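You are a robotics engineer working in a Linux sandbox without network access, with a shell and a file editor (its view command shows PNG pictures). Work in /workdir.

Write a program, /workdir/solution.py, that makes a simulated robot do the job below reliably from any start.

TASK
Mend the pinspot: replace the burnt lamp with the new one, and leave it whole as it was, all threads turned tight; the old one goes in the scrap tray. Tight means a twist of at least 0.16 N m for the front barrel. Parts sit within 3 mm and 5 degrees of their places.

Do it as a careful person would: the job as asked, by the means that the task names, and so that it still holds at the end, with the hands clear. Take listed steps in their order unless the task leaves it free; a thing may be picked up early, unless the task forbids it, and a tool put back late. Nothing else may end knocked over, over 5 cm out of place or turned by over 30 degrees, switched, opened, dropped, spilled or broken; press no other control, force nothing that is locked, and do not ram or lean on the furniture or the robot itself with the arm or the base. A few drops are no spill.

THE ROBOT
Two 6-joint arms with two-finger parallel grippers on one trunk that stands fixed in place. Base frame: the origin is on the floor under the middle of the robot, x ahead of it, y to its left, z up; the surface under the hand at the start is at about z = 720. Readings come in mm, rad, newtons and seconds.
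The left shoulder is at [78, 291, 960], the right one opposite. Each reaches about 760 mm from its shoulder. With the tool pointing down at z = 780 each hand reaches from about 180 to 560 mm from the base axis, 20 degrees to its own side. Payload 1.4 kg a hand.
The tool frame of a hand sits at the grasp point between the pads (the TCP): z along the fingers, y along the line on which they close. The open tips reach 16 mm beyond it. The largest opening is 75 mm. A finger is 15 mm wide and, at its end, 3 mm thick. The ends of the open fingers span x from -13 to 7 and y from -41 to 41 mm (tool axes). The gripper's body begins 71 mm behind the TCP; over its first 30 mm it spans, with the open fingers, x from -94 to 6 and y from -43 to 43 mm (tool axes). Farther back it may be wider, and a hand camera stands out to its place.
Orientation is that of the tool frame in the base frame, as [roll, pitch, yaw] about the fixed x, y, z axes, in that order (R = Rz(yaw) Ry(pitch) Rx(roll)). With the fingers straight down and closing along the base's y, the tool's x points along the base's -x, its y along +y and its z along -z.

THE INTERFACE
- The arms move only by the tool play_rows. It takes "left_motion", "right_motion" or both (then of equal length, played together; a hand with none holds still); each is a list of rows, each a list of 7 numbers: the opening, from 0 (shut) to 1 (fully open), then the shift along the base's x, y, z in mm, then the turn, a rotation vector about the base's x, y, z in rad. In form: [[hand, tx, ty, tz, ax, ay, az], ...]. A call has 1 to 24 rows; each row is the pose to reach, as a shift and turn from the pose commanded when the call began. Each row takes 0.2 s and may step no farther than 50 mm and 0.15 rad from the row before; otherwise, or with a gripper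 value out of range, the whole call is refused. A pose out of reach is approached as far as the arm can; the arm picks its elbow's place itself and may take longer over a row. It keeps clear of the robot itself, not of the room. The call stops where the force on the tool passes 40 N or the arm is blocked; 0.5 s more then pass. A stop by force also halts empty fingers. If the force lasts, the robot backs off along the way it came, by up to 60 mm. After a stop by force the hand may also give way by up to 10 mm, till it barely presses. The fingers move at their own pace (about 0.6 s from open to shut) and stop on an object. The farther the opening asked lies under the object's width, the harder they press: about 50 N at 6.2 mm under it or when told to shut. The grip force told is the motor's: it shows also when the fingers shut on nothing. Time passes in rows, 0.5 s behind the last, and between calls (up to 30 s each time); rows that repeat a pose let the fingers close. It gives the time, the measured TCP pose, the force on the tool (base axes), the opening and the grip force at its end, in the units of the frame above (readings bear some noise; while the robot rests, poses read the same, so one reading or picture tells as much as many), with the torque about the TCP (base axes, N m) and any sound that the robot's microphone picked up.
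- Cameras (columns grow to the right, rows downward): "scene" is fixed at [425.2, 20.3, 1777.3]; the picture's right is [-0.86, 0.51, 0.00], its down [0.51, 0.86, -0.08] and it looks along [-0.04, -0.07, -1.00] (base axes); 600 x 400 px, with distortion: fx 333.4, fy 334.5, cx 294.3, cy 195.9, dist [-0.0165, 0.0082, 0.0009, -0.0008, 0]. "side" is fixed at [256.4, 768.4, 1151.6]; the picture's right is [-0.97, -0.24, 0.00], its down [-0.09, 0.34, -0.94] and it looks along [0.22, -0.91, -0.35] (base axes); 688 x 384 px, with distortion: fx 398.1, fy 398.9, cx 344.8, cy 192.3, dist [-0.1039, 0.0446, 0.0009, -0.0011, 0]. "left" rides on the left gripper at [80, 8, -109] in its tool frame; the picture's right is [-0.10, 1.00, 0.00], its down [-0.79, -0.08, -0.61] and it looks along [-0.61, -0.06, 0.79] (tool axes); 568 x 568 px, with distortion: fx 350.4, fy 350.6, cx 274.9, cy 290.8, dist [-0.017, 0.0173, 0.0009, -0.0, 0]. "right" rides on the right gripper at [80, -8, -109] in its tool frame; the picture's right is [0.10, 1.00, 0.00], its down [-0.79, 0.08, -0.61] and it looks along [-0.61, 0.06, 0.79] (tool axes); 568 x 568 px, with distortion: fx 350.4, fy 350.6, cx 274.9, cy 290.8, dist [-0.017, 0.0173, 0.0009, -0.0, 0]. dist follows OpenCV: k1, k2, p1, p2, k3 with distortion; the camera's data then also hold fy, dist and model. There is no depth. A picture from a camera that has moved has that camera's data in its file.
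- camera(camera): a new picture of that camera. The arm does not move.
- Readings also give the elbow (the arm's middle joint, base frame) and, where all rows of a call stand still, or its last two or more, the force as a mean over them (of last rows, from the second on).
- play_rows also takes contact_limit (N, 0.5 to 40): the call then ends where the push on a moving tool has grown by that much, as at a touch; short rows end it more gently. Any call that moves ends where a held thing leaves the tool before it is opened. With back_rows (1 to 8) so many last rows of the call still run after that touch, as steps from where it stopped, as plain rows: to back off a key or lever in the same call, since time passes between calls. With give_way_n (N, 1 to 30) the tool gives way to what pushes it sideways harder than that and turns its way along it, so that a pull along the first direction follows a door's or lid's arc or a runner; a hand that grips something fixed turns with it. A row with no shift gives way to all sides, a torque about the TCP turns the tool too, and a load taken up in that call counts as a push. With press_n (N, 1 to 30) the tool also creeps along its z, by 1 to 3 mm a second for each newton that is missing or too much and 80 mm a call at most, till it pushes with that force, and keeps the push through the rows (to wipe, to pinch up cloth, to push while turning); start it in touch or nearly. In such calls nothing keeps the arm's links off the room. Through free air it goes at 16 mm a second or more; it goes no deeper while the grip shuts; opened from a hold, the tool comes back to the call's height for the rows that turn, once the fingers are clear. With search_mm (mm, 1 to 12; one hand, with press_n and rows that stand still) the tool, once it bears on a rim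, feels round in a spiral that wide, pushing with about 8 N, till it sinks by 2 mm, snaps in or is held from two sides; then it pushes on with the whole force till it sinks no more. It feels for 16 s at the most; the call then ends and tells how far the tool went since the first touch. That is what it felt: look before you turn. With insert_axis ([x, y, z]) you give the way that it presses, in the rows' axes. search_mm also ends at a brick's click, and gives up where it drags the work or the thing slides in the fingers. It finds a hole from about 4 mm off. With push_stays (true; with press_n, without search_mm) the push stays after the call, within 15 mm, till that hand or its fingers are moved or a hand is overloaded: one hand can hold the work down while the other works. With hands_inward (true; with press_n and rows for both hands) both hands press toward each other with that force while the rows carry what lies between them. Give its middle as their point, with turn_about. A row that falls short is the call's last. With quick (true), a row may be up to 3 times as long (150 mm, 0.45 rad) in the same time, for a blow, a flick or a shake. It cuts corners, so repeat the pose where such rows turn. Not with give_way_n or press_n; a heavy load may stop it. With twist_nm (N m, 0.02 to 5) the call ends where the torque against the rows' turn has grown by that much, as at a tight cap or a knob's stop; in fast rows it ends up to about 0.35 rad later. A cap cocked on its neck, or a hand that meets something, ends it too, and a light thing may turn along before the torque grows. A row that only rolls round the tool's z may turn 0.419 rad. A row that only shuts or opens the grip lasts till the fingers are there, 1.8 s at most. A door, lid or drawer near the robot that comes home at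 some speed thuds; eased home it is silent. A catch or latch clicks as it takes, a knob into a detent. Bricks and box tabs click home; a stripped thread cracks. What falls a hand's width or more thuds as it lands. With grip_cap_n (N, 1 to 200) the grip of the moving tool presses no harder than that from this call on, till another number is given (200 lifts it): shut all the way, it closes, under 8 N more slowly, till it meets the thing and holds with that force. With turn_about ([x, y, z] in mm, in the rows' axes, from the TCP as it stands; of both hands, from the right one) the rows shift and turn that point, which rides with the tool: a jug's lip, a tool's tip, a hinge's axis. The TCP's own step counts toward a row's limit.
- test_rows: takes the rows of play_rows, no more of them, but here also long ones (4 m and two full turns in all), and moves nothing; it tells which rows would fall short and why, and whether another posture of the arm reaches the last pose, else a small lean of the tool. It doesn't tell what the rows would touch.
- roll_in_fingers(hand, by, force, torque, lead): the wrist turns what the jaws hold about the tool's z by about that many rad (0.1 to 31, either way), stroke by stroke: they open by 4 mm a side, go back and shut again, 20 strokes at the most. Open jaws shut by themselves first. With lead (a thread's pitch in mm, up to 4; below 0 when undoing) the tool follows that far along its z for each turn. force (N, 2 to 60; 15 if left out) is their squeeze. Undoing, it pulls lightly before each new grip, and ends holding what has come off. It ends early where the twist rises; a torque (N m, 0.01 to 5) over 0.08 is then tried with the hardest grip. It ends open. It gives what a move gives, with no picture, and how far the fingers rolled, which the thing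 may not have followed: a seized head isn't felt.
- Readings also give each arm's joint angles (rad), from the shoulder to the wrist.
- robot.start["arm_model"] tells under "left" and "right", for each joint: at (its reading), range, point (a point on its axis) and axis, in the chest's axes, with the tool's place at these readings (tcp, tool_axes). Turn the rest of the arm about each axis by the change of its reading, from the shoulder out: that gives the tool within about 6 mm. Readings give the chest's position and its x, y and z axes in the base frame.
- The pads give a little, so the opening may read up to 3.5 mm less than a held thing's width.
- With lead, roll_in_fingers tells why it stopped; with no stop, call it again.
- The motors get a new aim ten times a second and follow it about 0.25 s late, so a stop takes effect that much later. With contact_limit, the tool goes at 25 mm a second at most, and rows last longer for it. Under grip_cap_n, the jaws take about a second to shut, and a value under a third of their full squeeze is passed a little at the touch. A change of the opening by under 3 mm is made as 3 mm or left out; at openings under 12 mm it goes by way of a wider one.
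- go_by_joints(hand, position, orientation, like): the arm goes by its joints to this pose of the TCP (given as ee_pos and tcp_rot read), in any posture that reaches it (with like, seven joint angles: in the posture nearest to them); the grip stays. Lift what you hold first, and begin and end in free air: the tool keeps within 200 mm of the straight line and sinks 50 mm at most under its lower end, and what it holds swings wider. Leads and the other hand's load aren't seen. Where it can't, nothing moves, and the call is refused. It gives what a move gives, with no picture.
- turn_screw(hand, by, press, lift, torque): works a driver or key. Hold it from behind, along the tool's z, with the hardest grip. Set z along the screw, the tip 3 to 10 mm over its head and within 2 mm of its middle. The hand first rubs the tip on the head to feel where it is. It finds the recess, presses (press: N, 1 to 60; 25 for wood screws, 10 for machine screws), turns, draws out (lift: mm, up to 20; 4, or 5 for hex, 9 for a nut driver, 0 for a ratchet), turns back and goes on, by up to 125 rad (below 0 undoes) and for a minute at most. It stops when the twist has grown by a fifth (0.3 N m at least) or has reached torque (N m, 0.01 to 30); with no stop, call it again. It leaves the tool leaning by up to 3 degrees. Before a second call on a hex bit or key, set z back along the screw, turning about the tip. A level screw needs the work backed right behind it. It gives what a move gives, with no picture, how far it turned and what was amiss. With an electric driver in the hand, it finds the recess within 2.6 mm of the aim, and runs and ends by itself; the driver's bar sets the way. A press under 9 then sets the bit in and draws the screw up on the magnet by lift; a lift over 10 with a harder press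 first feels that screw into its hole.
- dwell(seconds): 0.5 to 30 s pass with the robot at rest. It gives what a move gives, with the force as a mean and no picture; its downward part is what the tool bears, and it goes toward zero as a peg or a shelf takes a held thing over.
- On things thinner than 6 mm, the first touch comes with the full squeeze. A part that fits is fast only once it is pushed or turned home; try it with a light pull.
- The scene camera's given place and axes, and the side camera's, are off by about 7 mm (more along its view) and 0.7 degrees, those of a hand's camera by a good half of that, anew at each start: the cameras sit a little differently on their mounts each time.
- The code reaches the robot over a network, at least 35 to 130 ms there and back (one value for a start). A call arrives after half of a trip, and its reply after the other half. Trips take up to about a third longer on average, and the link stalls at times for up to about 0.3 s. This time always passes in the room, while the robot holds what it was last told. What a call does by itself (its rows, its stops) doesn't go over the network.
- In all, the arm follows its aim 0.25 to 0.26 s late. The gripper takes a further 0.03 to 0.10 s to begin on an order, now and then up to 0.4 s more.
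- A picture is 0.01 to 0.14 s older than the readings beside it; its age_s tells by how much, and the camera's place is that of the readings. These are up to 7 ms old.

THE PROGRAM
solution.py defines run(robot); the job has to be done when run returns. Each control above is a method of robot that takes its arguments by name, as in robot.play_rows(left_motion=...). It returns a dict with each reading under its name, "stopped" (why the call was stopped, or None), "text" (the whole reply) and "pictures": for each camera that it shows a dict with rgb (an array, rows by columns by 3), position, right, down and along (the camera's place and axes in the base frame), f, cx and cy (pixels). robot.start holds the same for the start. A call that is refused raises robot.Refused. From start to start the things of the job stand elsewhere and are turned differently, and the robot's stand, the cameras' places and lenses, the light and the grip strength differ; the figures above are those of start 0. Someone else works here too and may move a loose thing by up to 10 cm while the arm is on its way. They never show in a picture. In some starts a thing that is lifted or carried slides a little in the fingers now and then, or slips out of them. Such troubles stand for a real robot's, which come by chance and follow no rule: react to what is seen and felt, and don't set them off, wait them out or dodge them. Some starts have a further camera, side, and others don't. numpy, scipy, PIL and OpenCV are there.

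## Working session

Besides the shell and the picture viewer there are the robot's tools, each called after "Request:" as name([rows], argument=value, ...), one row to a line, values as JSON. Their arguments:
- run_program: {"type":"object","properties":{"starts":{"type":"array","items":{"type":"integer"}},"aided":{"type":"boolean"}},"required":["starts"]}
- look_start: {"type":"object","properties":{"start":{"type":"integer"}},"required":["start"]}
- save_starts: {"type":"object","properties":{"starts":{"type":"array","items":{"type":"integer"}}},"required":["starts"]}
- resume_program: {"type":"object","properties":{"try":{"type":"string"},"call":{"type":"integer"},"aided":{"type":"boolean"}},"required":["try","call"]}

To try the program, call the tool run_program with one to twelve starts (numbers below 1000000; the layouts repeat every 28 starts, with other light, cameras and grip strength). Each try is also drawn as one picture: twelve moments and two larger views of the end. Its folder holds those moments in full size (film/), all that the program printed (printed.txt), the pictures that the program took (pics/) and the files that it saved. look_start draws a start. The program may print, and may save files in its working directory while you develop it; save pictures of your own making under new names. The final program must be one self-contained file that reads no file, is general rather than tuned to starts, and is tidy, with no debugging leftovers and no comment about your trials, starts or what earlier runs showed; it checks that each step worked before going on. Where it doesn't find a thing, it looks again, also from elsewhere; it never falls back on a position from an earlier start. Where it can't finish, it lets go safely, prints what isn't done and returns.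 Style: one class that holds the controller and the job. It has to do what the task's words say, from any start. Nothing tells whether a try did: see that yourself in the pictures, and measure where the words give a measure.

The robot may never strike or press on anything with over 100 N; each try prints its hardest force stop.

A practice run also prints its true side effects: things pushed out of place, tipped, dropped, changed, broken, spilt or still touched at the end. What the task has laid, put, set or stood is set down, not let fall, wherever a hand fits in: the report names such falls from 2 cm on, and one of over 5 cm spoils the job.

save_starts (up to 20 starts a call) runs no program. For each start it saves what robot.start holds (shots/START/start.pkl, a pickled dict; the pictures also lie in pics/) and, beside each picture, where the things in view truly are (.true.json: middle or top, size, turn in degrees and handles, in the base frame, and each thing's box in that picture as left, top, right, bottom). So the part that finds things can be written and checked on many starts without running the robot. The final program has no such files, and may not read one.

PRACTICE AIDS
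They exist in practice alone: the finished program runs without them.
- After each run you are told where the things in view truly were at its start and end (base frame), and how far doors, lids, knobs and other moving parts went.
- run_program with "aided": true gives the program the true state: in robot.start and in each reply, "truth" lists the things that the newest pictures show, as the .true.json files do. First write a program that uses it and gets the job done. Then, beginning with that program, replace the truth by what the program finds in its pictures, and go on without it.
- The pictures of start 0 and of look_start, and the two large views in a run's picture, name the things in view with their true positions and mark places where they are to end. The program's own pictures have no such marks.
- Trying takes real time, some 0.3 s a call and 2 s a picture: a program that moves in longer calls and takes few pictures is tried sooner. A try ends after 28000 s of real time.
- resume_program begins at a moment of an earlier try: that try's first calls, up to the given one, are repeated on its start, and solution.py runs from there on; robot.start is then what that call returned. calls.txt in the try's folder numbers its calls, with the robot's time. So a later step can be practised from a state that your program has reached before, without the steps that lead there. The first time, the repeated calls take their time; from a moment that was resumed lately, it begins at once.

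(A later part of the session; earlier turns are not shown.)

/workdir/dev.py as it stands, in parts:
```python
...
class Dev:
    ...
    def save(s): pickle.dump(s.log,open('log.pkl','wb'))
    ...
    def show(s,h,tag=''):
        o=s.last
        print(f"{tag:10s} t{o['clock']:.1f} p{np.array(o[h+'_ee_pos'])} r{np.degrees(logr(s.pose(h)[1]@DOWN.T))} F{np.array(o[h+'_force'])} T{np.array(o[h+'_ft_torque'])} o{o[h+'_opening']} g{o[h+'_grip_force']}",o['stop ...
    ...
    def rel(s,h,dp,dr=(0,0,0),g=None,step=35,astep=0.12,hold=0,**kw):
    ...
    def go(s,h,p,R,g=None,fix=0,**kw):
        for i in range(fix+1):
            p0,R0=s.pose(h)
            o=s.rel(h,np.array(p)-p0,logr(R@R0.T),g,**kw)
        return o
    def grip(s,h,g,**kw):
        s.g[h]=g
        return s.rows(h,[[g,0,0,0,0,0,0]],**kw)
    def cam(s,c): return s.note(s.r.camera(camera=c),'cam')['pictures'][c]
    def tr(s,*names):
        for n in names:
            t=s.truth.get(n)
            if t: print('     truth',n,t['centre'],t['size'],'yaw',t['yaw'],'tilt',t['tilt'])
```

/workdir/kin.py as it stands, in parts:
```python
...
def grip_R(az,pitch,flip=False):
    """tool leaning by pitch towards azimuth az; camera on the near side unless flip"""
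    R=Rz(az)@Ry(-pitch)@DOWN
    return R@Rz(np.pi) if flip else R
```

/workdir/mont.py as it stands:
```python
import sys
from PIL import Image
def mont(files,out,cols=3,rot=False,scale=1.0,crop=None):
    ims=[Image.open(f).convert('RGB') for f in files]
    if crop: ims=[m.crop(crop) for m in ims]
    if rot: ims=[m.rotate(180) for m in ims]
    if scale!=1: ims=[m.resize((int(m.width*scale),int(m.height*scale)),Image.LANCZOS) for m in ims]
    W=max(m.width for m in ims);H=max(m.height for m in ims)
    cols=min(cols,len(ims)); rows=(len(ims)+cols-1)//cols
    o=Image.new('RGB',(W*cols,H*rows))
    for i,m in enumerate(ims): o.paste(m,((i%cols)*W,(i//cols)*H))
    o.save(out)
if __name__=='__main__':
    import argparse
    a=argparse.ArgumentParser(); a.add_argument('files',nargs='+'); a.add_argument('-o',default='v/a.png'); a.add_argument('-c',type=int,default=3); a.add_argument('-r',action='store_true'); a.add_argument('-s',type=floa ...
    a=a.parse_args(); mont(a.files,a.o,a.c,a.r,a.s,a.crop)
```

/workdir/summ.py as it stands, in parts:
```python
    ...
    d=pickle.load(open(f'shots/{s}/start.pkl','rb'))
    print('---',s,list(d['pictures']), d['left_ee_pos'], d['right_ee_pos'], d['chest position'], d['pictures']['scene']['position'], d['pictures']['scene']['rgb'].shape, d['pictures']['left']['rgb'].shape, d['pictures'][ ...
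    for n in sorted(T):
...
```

Request:
run_program(starts=[0], aided=true)

```text
start 0: the program ran to its end; ended at 28 s after 32 calls; force stops 0; side effects: none; picture: runs/004_start0/film.png
truly, at the start (base frame, mm): amber filter lens middle [405.0, 30.0, 848.0], turned -90.0 degrees; new lamp middle [422.0, 278.0, 734.0], turned -62.0 degrees; front barrel middle [405.0, 30.0, 826.0], turned -90.0 degrees; scrap tray top [408.0, -300.0, 724.0], turned -52.0 degrees; pinspot body middle [405.0, 30.0, 758.0], turned -90.0 degrees; lamp block middle [326.0, 314.0, 729.0], turned -77.0 degrees; scrap tray middle [408.0, -300.0, 736.0], turned -52.0 degrees
truly, at the end (base frame, mm): amber filter lens middle [405.0, 30.0, 848.0], turned -90.0 degrees; new lamp middle [422.0, 278.0, 734.0], turned -62.0 degrees; front barrel middle [405.0, 30.0, 826.0], turned -90.0 degrees; scrap tray top [408.0, -300.0, 724.0], turned -52.0 degrees; pinspot body middle [405.0, 30.0, 758.0], turned -90.0 degrees; lamp block middle [326.0, 314.0, 729.0], turned -77.0 degrees; scrap tray middle [408.0, -300.0, 736.0], turned -52.0 degrees; pinspot leaflet middle [725.0, 77.0, 853.0], turned -102.0 degrees
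           t2.0 p[ 247.4 -326.8  949.2] r[-0.44  0.06  0.02] F[2.3 0.6 0.2] T[-0.01  0.04 -0.06] o75.0 g0.0  
-40 0      t3.7 p[354.8  70.6 930.2] r[  0.21   0.48 -39.74] F[-6.4  4.  -2.3] T[0.04 0.   0.05] o75.0 g0.1  
    err [-4.24  2.03  0.2 ] [0.36 0.37 0.26]
-40 0      t5.0 p[338.5  86.3 848.9] r[ -0.03  -0.18 -40.2 ] F[ 5.1 -5.  -0.1] T[ 0.    0.1  -0.01] o75.0 g0.0  
    err [ 2.44 -1.55 -1.1 ] [-0.08 -0.15 -0.2 ]
-40 15     t6.2 p[360.9  69.3 901. ] r[ -5.18 -14.29 -39.85] F[ 3.1 -1.4  1.9] T[ 0.03  0.07 -0.02] o75.0 g0.0  
    err [1.86 0.73 1.  ] [ 0.09  0.06 -0.07]
-40 30     t7.5 p[344.1  79.9 848.4] r[-10.64 -29.16 -39.07] F[ 5.1 -3.7  0.1] T[0.03 0.13 0.01] o75.0 g0.0  
    err [ 0.38 -1.52 -1.6 ] [-0.29 -0.31 -0.04]
-40 30     t8.9 p[404.4  30.8 923.5] r[-10.6  -28.92 -38.99] F[-4.1  3.  -2.5] T[-0.08 -0.09 -0.05] o75.0 g0.1  
    err [-0.6  0.8  3.5] [-0.19 -0.1   0.04]
-90 30     t11.1 p[404.5 109.1 849.5] r[-23.29 -23.4  -87.6 ] F[-3.7  0.8 -0.3] T[ 0.03 -0.08  0.04] o75.0 g0.1  
    err [-0.5 -0.9 -0.5] [ 0.21 -0.02  0.2 ]
-90 15     t12.3 p[406.8  88.1 898. ] r[-12.05 -12.26 -89.88] F[ 4.9 -0.8  1.3] T[-0.02  0.08  0.01] o75.0 g0.0  
    err [ 1.8 -1.9 -2. ] [-0.47 -0.2  -0.45]
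-90 0      t13.6 p[402.5 112.3 901.3] r[ -0.12   0.39 -90.1 ] F[-4.1  4.  -1.8] T[-0.1  -0.07 -0.06] o75.0 g0.0  
    err [-2.5  2.3  1.3] [ 0.17  0.32 -0.1 ]
20 0       t17.7 p[330.8   4.7 897. ] r[ 0.3   0.46 20.32] F[ 4.3 -3.5  0.8] T[ 0.04  0.03 -0.03] o75.0 g0.0  
    err [ 0.98  2.06 -3.  ] [0.22 0.51 0.32]
20 15      t18.9 p[329.7   0.8 900.6] r[  2.47 -14.59  19.79] F[ 3.5 -3.3 -0.4] T[ 0.    0.09 -0.05] o75.0 g0.0  
    err [-0.12 -1.84  0.6 ] [-0.18  0.23 -0.11]
20 30      t20.1 p[331.5   3.5 856. ] r[  4.52 -30.2   19.6 ] F[-0.5  1.7  0.5] T[-0.08  0.04 -0.05] o75.0 g0.1  
    err [1.68 0.86 6.  ] [-0.6  -0.61 -0.13]
-40 30     t23.6 p[345.   81.8 850.5] r[-10.54 -28.69 -38.7 ] F[ 0.7 -0.2 -0.3] T[ 0.02 -0.03  0.  ] o75.0 g0.1  
    err [1.28 0.38 0.5 ] [-0.12  0.14  0.33]
-40 45     t24.8 p[314.  106.3 822.2] r[-15.77 -43.31 -37.71] F[ 2.1 -1.9 -0.6] T[0.06 0.09 0.03] o75.0 g0.1  
    err [ 0.93 -0.83  2.2 ] [-0.18 -0.12  0.14]
-40 0      t26.8 p[312.2 109.1 903.3] r[ -0.16  -0.38 -40.2 ] F[-0.5  0.  -1.3] T[-0.07 -0.06 -0.01] o75.0 g0.0  
    err [-0.87  1.97  3.3 ] [-0.28 -0.29 -0.2 ]
-40 -20    t28.2 p[312.4 107.3 898.9] r[  6.78  19.13 -39.75] F[-5.1  3.8 -1.7] T[-0.08 -0.07  0.  ] o75.0 g0.1  
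    err [-0.67  0.17 -1.1 ] [-0.22  0.03 -0.13]
```

```bash
cd /workdir; python3 mont.py $(ls runs/004_start0/pics/*_left.png | tail -15) -c 5 -r -s 0.7
```

```text
(no output)
```

View /workdir/v/a.png

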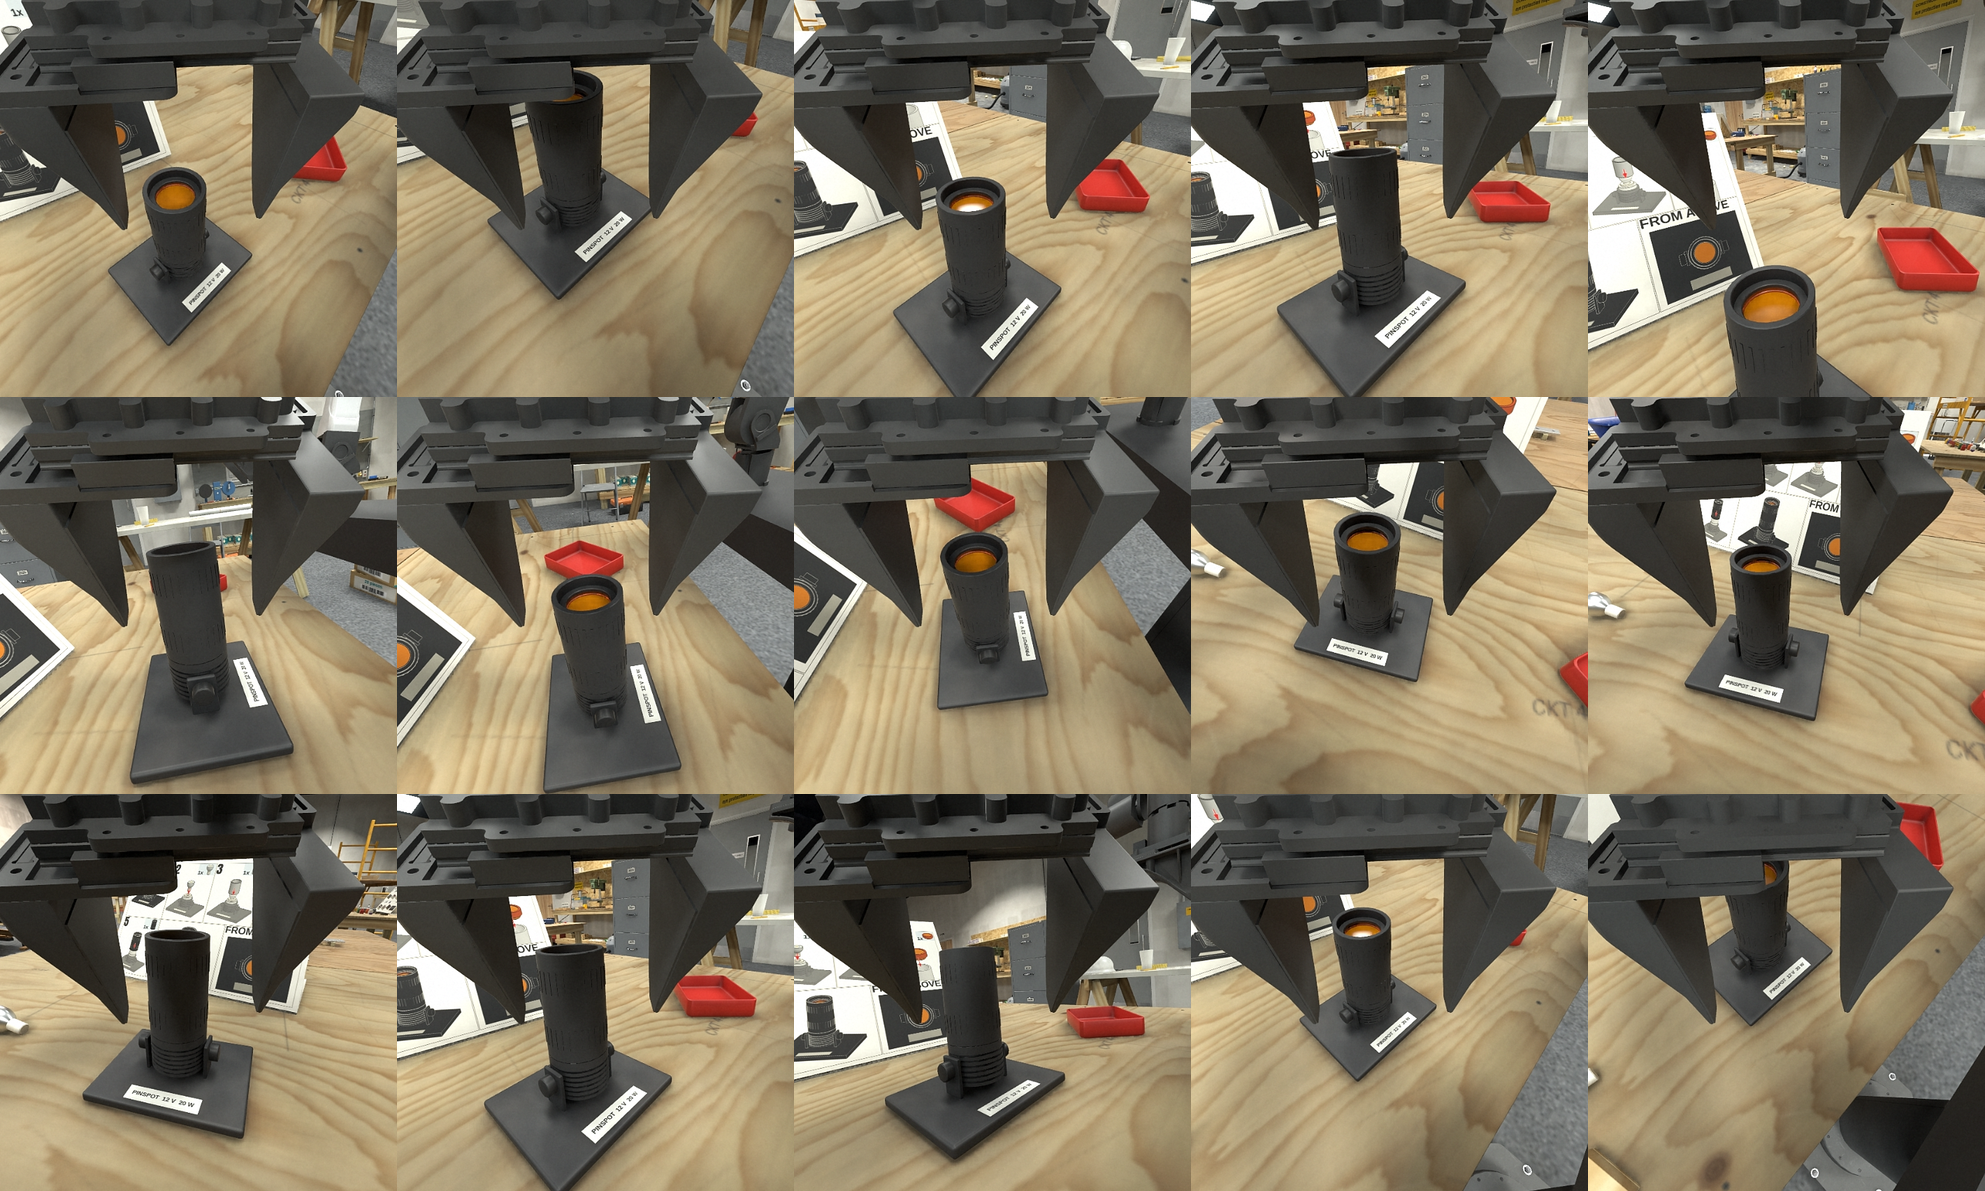

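```bash
cd /workdir; cat > solution.py <<'E'
import sys; sys.path.insert(0,'/workdir')
from dev import *
r=np.radians
def run(robot):
    D=Dev(robot)
    c=np.array(D.truth['front barrel']['centre'])
    D.go('right',[250,-330,950],grip_R(0,0)); D.show('right')
    h='left'
    a0,a1=-95,15
    R=grip_R(r(a0),r(25))
    p=np.array([c[0],c[1],845])
    D.go(h,p-60*R[:,2],R,fix=1); D.cam(h)
    D.go(h,p,R,fix=1); D.show(h,'at'); D.cam(h)
    for k in range(8):
        D.grip(h,0,grip_cap_n=25); D.show(h,'grip')
        for j in range(2):
            D.rel(h,[0,0,0.3],[0,0,r(a1-a0)/2]); D.show(h,'turn')
        D.rel(h,[0,0,4]); D.show(h,'pull')
        D.cam(h); D.tr('front barrel','pinspot body')
        D.rel(h,[0,0,-4])
        D.grip(h,1); D.show(h,'open')
        D.go(h,p+[0,0,k*0.6],R,fix=1); D.show(h,'back')
    D.save()
E
```

```text
(no output)
```

Request:
run_program(starts=[0], aided=true)

```text
start 0: the program ran to its end; ended at 114 s after 79 calls; force stops 0; side effects: none; picture: runs/005_start0/film.png
truly, at the start (base frame, mm): amber filter lens middle [405.0, 30.0, 848.0], turned -90.0 degrees; new lamp middle [422.0, 278.0, 734.0], turned -62.0 degrees; front barrel middle [405.0, 30.0, 826.0], turned -90.0 degrees; scrap tray top [408.0, -300.0, 724.0], turned -52.0 degrees; pinspot body middle [405.0, 30.0, 758.0], turned -90.0 degrees; lamp block middle [326.0, 314.0, 729.0], turned -77.0 degrees; scrap tray middle [408.0, -300.0, 736.0], turned -52.0 degrees
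truly, at the end (base frame, mm): new lamp middle [422.0, 278.0, 734.0], turned -62.0 degrees; front barrel middle [403.0, 29.0, 830.0], turned -71.0 degrees; scrap tray top [408.0, -300.0, 724.0], turned -52.0 degrees; pinspot body middle [403.0, 29.0, 758.0], turned -91.0 degrees; scrap tray middle [408.0, -300.0, 736.0], turned -52.0 degrees; pinspot leaflet middle [725.0, 77.0, 853.0], turned -102.0 degrees; lamp block middle [326.0, 314.0, 729.0], turned -77.0 degrees
.61] F[ 1.3 -0.3 -0.1] T[ 0.03  0.23 -0.02] o54.4 g21.2  
turn       t78.5 p[415.3  30.1 847.3] r[ -7.94 -25.83 -40.26] F[ 2.  -2.2  0.3] T[ 0.26 -0.13 -0.14] o53.8 g22.2  
turn       t80.7 p[418.5  39.2 851.6] r[  4.93 -28.97  13.38] F[ 2.  -0.2 -3.2] T[ 0.87 -0.06 -0.06] o54.0 g24.0  
pull       t81.4 p[417.3  38.8 852. ] r[  5.   -28.67  13.78] F[-0.1  2.6 -3.1] T[ 0.89 -0.06  0.03] o54.0 g24.0  
     truth front barrel [403.0, 29.0, 829.0] [56.0, 56.0, 92.0] yaw 94.0 tilt 0
     truth pinspot body [403.0, 29.0, 758.0] [150.0, 120.0, 76.0] yaw -91.0 tilt 0
open       t83.2 p[412.5  31.6 849.7] r[  2.81 -26.63  14.18] F[-0.4  1.   0.3] T[ 0.   -0.11 -0.06] o75.0 g0.1  
back       t87.7 p[404.5  30.2 847.3] r[-20.74 -18.8  -93.56] F[ 3.8 -2.1 -0.2] T[0.08 0.03 0.06] o75.0 g0.1  
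grip       t89.5 p[405.6  29.  847.7] r[-20.82 -19.01 -93.63] F[ 3.1 -1.   0.2] T[-0.02  0.11 -0.03] o55.2 g23.0  
turn       t91.6 p[414.3  29.2 847.4] r[ -8.59 -25.91 -40.37] F[ 5.4 -2.3  0.4] T[ 0.21 -0.02 -0.15] o54.4 g22.0  
turn       t93.9 p[418.   38.2 851.5] r[  4.1  -28.09  14.05] F[-0.2  3.9 -3.3] T[ 0.63  0.1  -0.12] o54.2 g22.0  
pull       t94.6 p[418.1  38.2 851.7] r[  4.11 -28.2   14.04] F[ 0.5  1.9 -4.1] T[ 0.58  0.   -0.01] o54.2 g22.1  
     truth front barrel [403.0, 29.0, 830.0] [56.0, 56.0, 92.0] yaw -168.0 tilt 0
     truth pinspot body [403.0, 29.0, 758.0] [150.0, 120.0, 76.0] yaw -91.0 tilt 0
open       t96.4 p[410.2  31.3 849.3] r[  2.75 -26.05  14.04] F[-0.8  1.5 -0.2] T[ 0.06 -0.08 -0.06] o75.0 g0.1  
back       t100.9 p[404.3  30.8 847.6] r[-20.78 -19.24 -93.57] F[-2.2  0.5  0.6] T[0.03 0.   0.04] o75.0 g0.0  
grip       t102.5 p[405.2  29.4 847.8] r[-20.72 -19.09 -93.39] F[ 2.5 -0.6  0.7] T[ 0.07  0.38 -0.05] o54.6 g22.7  
turn       t104.6 p[413.   30.1 847.7] r[ -7.98 -25.45 -40.32] F[ 3.2 -1.4 -0.1] T[ 0.2  -0.08 -0.11] o54.0 g23.0  
turn       t106.8 p[415.5  37.9 851.8] r[  5.11 -28.08  13.67] F[-0.8  2.9 -0.7] T[ 0.63  0.11 -0.09] o54.0 g22.5  
pull       t107.5 p[415.6  37.9 852.1] r[  5.11 -28.08  13.67] F[ 0.5  2.4 -1.9] T[ 0.52  0.06 -0.09] o54.0 g22.8  
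     truth front barrel [403.0, 29.0, 830.0] [56.0, 56.0, 92.0] yaw -63.0 tilt 0
     truth pinspot body [403.0, 29.0, 758.0] [150.0, 120.0, 76.0] yaw -91.0 tilt 0
open       t109.3 p[410.8  32.8 849.3] r[  3.45 -26.32  14.56] F[ 1.5  0.2 -0.9] T[ 0.06 -0.08 -0.04] o74.8 g0.2  
back       t113.8 p[405.4  30.8 849.5] r[-20.39 -18.48 -93.14] F[-1.7  1.4  0.1] T[ 0.02 -0.03  0.04] o74.8 g0.0
```

```bash
cd /workdir; head -42 runs/005_start0/printed.txt | cut -c1-150; grep barrel runs/005_start0/printed.txt; python3 mont.py $(ls runs/005_start0/pics/*_left.png | sed -n '2,4p;11p') -c 4 -r -s 0.85
```

```text
           t2.0 p[ 247.1 -327.   949.2] r[-0.44  0.17  0.09] F[-1.   1.5 -2.2] T[-0.02 -0.03 -0.08] o75.0 g0.0  
at         t8.2 p[404.3  29.7 844.2] r[-20.95 -18.82 -93.09] F[ 0.1 -0.2 -0.1] T[ 0.    0.05 -0.02] o75.0 g0.0  
grip       t9.8 p[406.8  28.4 844.1] r[-20.24 -19.42 -93.29] F[ 2.  -1.3  1.6] T[ 0.08  0.22 -0.08] o55.2 g22.3  
turn       t11.9 p[420.7  26.6 844.5] r[ -7.78 -27.12 -39.66] F[ 5.9 -2.7 -0.9] T[ 0.25 -0.04 -0.13] o52.6 g22.7  
turn       t14.1 p[424.7  40.5 849.3] r[  5.25 -29.45  14.96] F[ 2.2  2.8 -0.2] T[ 0.57  0.15 -0.12] o52.6 g23.3  
pull       t14.9 p[424.2  40.7 850.1] r[  5.21 -29.34  15.27] F[ 2.4  4.1 -3.8] T[ 0.57  0.17 -0.07] o52.6 g23.2  
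     truth front barrel [405.0, 30.0, 827.0] [56.0, 56.0, 92.0] yaw 7.0 tilt 0
     truth pinspot body [405.0, 30.0, 758.0] [150.0, 120.0, 76.0] yaw -90.0 tilt 0
open       t16.8 p[408.1  30.  844.9] r[  3.37 -25.87  14.67] F[0.6 0.4 0.8] T[ 0.03 -0.09 -0.01] o74.6 g0.0  
back       t21.3 p[405.8  30.8 844.5] r[-20.95 -18.62 -92.97] F[-2.7  2.2  0.2] T[ 0.   -0.03  0.03] o74.6 g0.1  
grip       t22.9 p[407.9  30.4 845. ] r[-20.96 -19.18 -93.01] F[-6.8  3.8  0.1] T[-0.1   0.02  0.03] o54.6 g24.7  
turn       t25.1 p[416.   31.4 845.1] r[ -7.88 -25.85 -39.98] F[ 0.8 -0.2  0.5] T[ 0.33 -0.16 -0.15] o54.2 g22.1  
turn       t27.3 p[418.8  39.5 849.8] r[  4.97 -28.56  13.93] F[-2.1  4.5  1.4] T[ 0.65  0.15 -0.1 ] o54.2 g22.7  
pull       t28.0 p[418.7  39.5 850.3] r[  4.99 -28.56  13.99] F[-0.7  4.6 -4.1] T[ 0.7   0.09 -0.08] o54.2 g22.8  
     truth front barrel [405.0, 30.0, 827.0] [56.0, 56.0, 92.0] yaw 95.0 tilt 0
     truth pinspot body [405.0, 30.0, 758.0] [150.0, 120.0, 76.0] yaw -90.0 tilt 0
open       t29.8 p[411.3  31.9 847.6] r[  3.07 -26.32  15.  ] F[-0.6  0.8  0. ] T[ 0.06 -0.07 -0.02] o75.0 g0.1  
back       t34.5 p[404.1  31.2 844.5] r[-21.13 -18.65 -93.35] F[ 4.1 -2.2  0.8] T[0.09 0.04 0.03] o75.0 g0.0  
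grip       t36.5 p[408.   30.9 843.8] r[-20.86 -19.41 -93.27] F[0.1 0.  0.5] T[ 0.2   0.35 -0.08] o54.8 g24.8  
turn       t39.1 p[415.2  30.7 844. ] r[ -8.14 -26.21 -40.46] F[ 3.5 -1.7 -1.1] T[ 0.19 -0.1  -0.11] o54.0 g24.7  
turn       t41.3 p[418.8  39.5 848.8] r[  4.84 -28.92  13.67] F[-0.2  3.5 -1.6] T[ 0.79  0.1  -0.08] o54.2 g25.0  
pull       t42.0 p[418.6  39.4 849.3] r[  4.79 -28.93  13.87] F[ 1.8  1.2 -2.7] T[ 0.88 -0.01 -0.05] o54.2 g25.1  
     truth front barrel [405.0, 30.0, 828.0] [56.0, 56.0, 92.0] yaw -175.0 tilt 0
     truth pinspot body [405.0, 30.0, 758.0] [150.0, 120.0, 76.0] yaw -90.0 tilt 0
open       t43.8 p[411.9  30.9 846.8] r[  2.51 -26.85  14.84] F[ 1.3 -0.5  0.6] T[ 0.04 -0.13 -0.03] o75.0 g0.1  
back       t48.3 p[403.8  29.1 845.8] r[-20.98 -18.41 -93.18] F[-3.9  2.   0.1] T[-0.01 -0.06  0.03] o75.0 g0.1  
grip       t50.1 p[406.6  27.7 846.3] r[-20.83 -19.15 -93.27] F[ 3.1 -2.   3.9] T[ 0.19  0.37 -0.09] o54.2 g24.2  
turn       t52.2 p[415.9  29.7 846.2] r[ -8.08 -26.09 -40.14] F[ 9.3 -4.5  1.3] T[ 0.17  0.06 -0.15] o53.6 g21.6  
turn       t54.4 p[418.8  39.2 849.9] r[  5.14 -28.89  13.8 ] F[2.9 1.  0.1] T[ 0.86  0.1  -0.1 ] o54.0 g23.4  
pull       t55.1 p[418.9  39.2 850.1] r[  5.04 -28.78  13.89] F[ 2.   1.3 -5. ] T[ 0.78 -0.13 -0.04] o54.0 g22.8  
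     truth front barrel [404.0, 30.0, 828.0] [56.0, 56.0, 92.0] yaw -86.0 tilt 0
     truth pinspot body [404.0, 30.0, 758.0] [150.0, 120.0, 76.0] yaw -90.0 tilt 0
open       t56.9 p[409.9  31.2 847.6] r[  2.99 -25.98  14.9 ] F[-0.2  1.2  0.1] T[ 0.05 -0.06 -0.06] o74.8 g0.0  
back       t61.7 p[404.5  30.7 847.3] r[-20.98 -18.63 -93.51] F[-1.8  0.2  0.1] T[-0.04 -0.04  0.01] o74.8 g0.0  
grip       t63.2 p[406.6  28.9 848.1] r[-20.93 -18.86 -93.4 ] F[ 0.6 -0.9  0.8] T[ 0.03  0.3  -0.02] o54.4 g21.4  
turn       t65.4 p[414.9  30.7 847. ] r[ -8.04 -25.67 -40.2 ] F[ 7.3 -4.3  0.4] T[ 0.25 -0.06 -0.15] o54.0 g22.8  
turn       t67.6 p[417.   38.7 850.1] r[  4.6  -28.43  13.79] F[-1.1  5.5 -0.5] T[ 0.53 -0.05 -0.14] o54.0 g23.1  
pull       t68.3 p[417.1  38.8 850.5] r[  4.6  -28.43  13.79] F[ 1.9  1.  -1.1] T[ 0.6  -0.03 -0.08] o54.0 g23.0  
     truth front barrel [404.0, 30.0, 829.0] [56.0, 56.0, 92.0] yaw 1.0 tilt 0
     truth pinspot body [404.0, 30.0, 758.0] [150.0, 120.0, 76.0] yaw -91.0 tilt 0
open       t70.1 p[409.7  32.3 848.6] r[  3.23 -26.29  14.56] F[-0.4  2.3 -0.5] T[ 0.07 -0.12 -0.02] o75.0 g0.0  
back       t74.6 p[404.4  30.  847.3] r[-20.94 -18.68 -93.49] F[-1.8  0.3  0.1] T[ 0.03 -0.03  0.05] o75.0 g0.0  
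     truth front barrel [405.0, 30.0, 827.0] [56.0, 56.0, 92.0] yaw 7.0 tilt 0
     truth front barrel [405.0, 30.0, 827.0] [56.0, 56.0, 92.0] yaw 95.0 tilt 0
     truth front barrel [405.0, 30.0, 828.0] [56.0, 56.0, 92.0] yaw -175.0 tilt 0
     truth front barrel [404.0, 30.0, 828.0] [56.0, 56.0, 92.0] yaw -86.0 tilt 0
     truth front barrel [404.0, 30.0, 829.0] [56.0, 56.0, 92.0] yaw 1.0 tilt 0
     truth front barrel [403.0, 29.0, 829.0] [56.0, 56.0, 92.0] yaw 94.0 tilt 0
     truth front barrel [403.0, 29.0, 830.0] [56.0, 56.0, 92.0] yaw -168.0 tilt 0
     truth front barrel [403.0, 29.0, 830.0] [56.0, 56.0, 92.0] yaw -63.0 tilt 0
```

View /workdir/v/a.png

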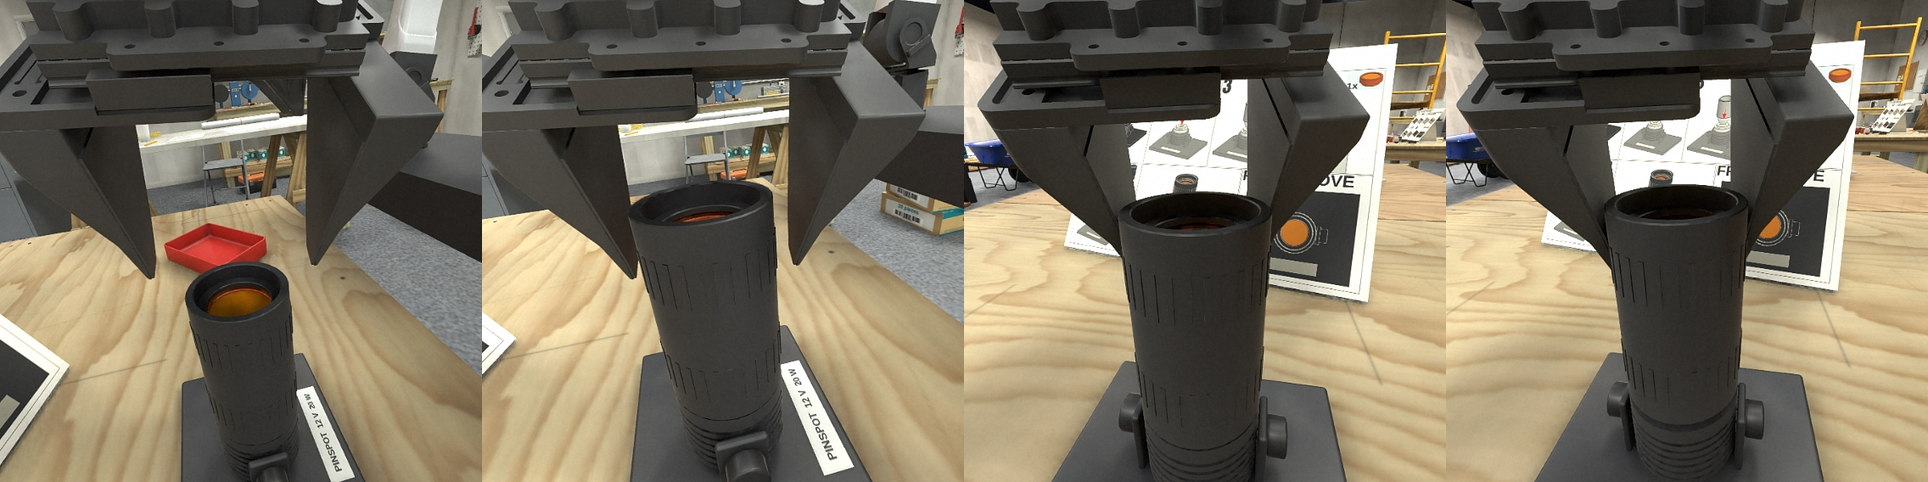

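```bash
cd /workdir; ls runs/004_start0/pics/*_left.png | tr '\n' ' ' | sed 's/runs.004_start0.pics.//g'; python3 -c "
from PIL import Image
import numpy as np
fs=['runs/004_start0/pics/023_left.png','runs/004_start0/pics/009_left.png']
import glob
F=sorted(glob.glob('runs/004_start0/pics/*_left.png'))
o=Image.new('RGB',(1740,900))
for i,(k,box) in enumerate([(11,(100,180,390,500)),(4,(110,200,410,568))]):
    m=Image.open(F[k]).rotate(180).crop(box); a=np.array(m)/255.; m=Image.fromarray((a**0.6*255).astype('uint8'))
    s=900/m.height; m=m.resize((int(m.width*s),900),Image.BICUBIC); o.paste(m,(i*870,0))
o.save('v/a.png')
"
```

```text
000_left.png 003_left.png 006_left.png 008_left.png 010_left.png 012_left.png 015_left.png 017_left.png 019_left.png 022_left.png 024_left.png 026_left.png 030_left.png 032_left.png 034_left.png 036_left.png 
```

View /workdir/v/a.png

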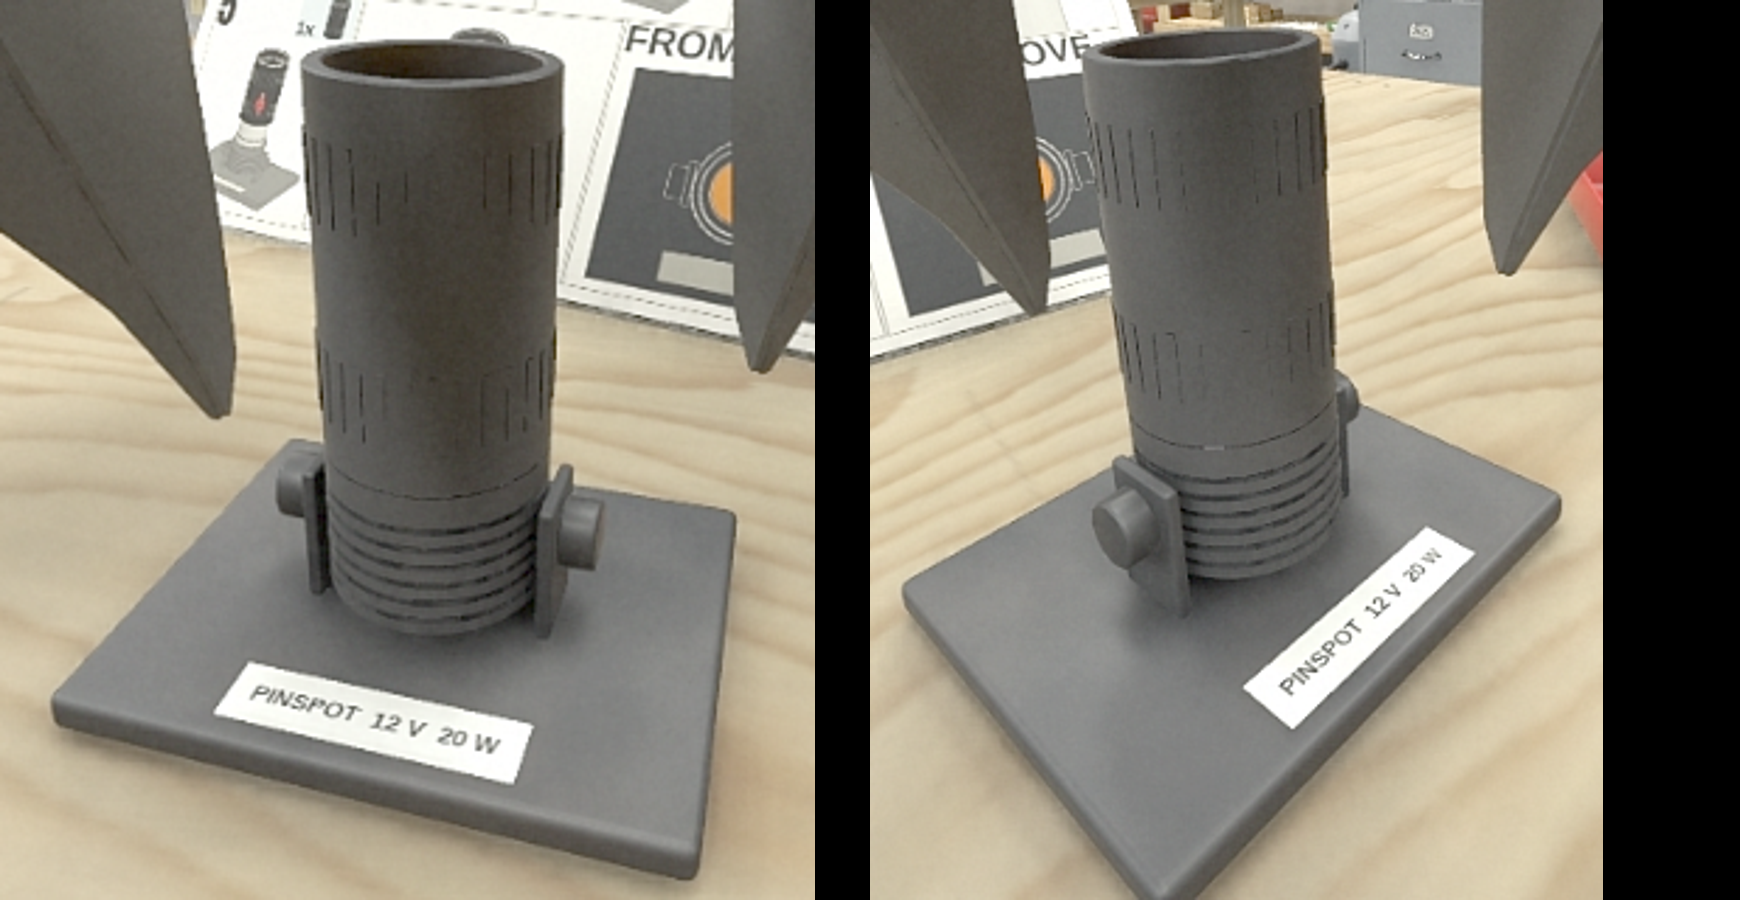

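```bash
cd /workdir; cat > vis.py <<'E'
import numpy as np, cv2, json
from PIL import Image
from scipy.ndimage import map_coordinates
from kin import *
class View:
    def __init__(s,pic):
        s.rgb=np.asarray(pic['rgb']); s.C=np.array(pic['position'],float)
        s.R=Rot.from_matrix(np.array([pic['right'],pic['down'],pic['along']],float).T).as_matrix()
        s.K=np.array([pic['f'],pic.get('fy',pic['f']),pic['cx'],pic['cy']]); s.d=np.array(pic.get('dist',[0]*5),float)
        s.C0,s.R0=s.C.copy(),s.R.copy()
        s.g=cv2.GaussianBlur(s.rgb.astype(np.float32).mean(2),(0,0),0.6)
        s.mask=np.zeros(s.g.shape,bool)
    def proj(s,P,C=None,R=None):
        C=s.C if C is None else C; R=s.R if R is None else R
        X=(np.asarray(P,float)-C)@R; z=np.maximum(X[...,2],1e-3); x=X[...,0]/z; y=X[...,1]/z
        r2=np.minimum(x*x+y*y,2.5); k1,k2,p1,p2,k3=s.d; g=1+r2*(k1+r2*(k2+r2*k3))
        return np.stack([s.K[0]*(x*g+2*p1*x*y+p2*(r2+2*x*x))+s.K[2], s.K[1]*(y*g+p1*(r2+2*y*y)+2*p2*x*y)+s.K[3]],-1)
    def ray(s,uv):
        uv=np.asarray(uv,float); K=np.array([[s.K[0],0,s.K[2]],[0,s.K[1],s.K[3]],[0,0,1]])
        x=cv2.undistortPoints(uv.reshape(-1,1,2),K,s.d).reshape(uv.shape)
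        d=np.concatenate([x,np.ones(x.shape[:-1]+(1,))],-1)@s.R.T
        return d/np.linalg.norm(d,axis=-1,keepdims=True)
    def onz(s,uv,z):
        d=s.ray(uv); return s.C+d*((z-s.C[2])/d[...,2:3])
def load(f):
    j=json.load(open(f.replace('.png','.json'))); j['rgb']=np.array(Image.open(f).convert('RGB')); return View(j)
def draw(v,uvs,col=(0,255,0),s=2,img=None,gamma=0.7):
    if img is None: img=cv2.resize(((v.rgb/255.)**gamma*255).astype(np.uint8),None,fx=s,fy=s,interpolation=cv2.INTER_CUBIC)
    for u in uvs:
        if abs(u).max()<5000: cv2.circle(img,(int(round((u[0]+.5)*s-.5)),int(round((u[1]+.5)*s-.5))),1,col,-1)
    return img
E
cat > sfm.py <<'E'
# ground truth camera poses: features on the table plane and elsewhere, bundle adjusted
import glob,sys,pickle
from vis import *
from scipy.optimize import least_squares
np.set_printoptions(precision=2,suppress=True,linewidth=170)
F=sorted(glob.glob('runs/004_start0/pics/*_left.png'))
V=[load(f) for f in F]
# label corners and plate as a start
for v in V:
    a=v.rgb.astype(int); 
    w=(a.min(2)>170)&(a.max(2)-a.min(2)<30)
    n,l,st,ce=cv2.connectedComponentsWithStats(w.astype(np.uint8))
    u=v.proj([405-48,30,728])
    k=[i for i in range(1,n) if st[i,4]>300 and np.hypot(*(ce[i]-u))<70]
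    if not k: print('none'); continue
    i=min(k,key=lambda i:np.hypot(*(ce[i]-u)))
    c=cv2.convexHull(np.argwhere(l==i)[:,::-1].astype(np.float32))
    q=cv2.approxPolyDP(c,3,True)[:,0]
    P=v.onz(q,728)-[405,30,0]
    print(ce[i]-u,P[:,:2].ravel())
E
python3 sfm.py
```

```text
[ 29.05 -13.19] [-51.83  70.33 -52.13   3.38 -67.24   3.38 -65.6   69.68]
[ 25.37 -20.89] [-37.23  62.78 -36.61  -6.23 -51.31  -7.58 -52.25  62.03]
[ 30.29 -14.68] [-32.29  56.99 -32.65 -11.42 -47.63 -11.85 -47.24  56.71]
[ 29.62 -26.08] [-37.39  60.45 -36.3   -7.81 -51.1   -8.69 -52.59  59.51]
[ 32.45 -26.3 ] [-38.8   57.3  -38.38  -5.66 -52.62  -9.3  -53.42  56.07]
none
[ -1.74 -21.  ] [-35.16 -15.6  -50.45 -17.05 -52.71  47.3  -36.91  48.29]
[ -3.48 -24.93] [-37.07 -15.9  -52.49 -14.99 -54.53  51.07 -38.51  51.95]
[  1.64 -20.83] [-36.34 -15.49 -49.83 -15.33 -51.32  52.69 -35.42  51.12]
[32.08  7.79] [-53.97  66.46 -39.31  65.48 -42.19  -6.97 -56.53  -5.97]
[33.48 14.52] [-48.99  68.37 -33.6   67.18 -36.21  -5.39 -50.47  -5.56]
[32.31 20.82] [-43.96  65.71 -27.6   63.08 -30.75  -9.24 -45.73  -8.94]
[ 33.07 -27.27] [-39.15  58.32 -38.8   -6.98 -53.61  -7.81 -53.38  57.35]
[ 32.24 -29.52] [-48.55  64.94 -49.01   6.43 -61.13   4.61 -61.17  62.74]
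[ 25.96 -17.64] [-36.23  63.05 -36.22  -4.11 -51.69  -5.25 -50.39  62.11]
[ 24.7  -14.35] [-33.8   60.48 -35.15  -7.94 -50.77  -9.27 -48.7   59.96]
```

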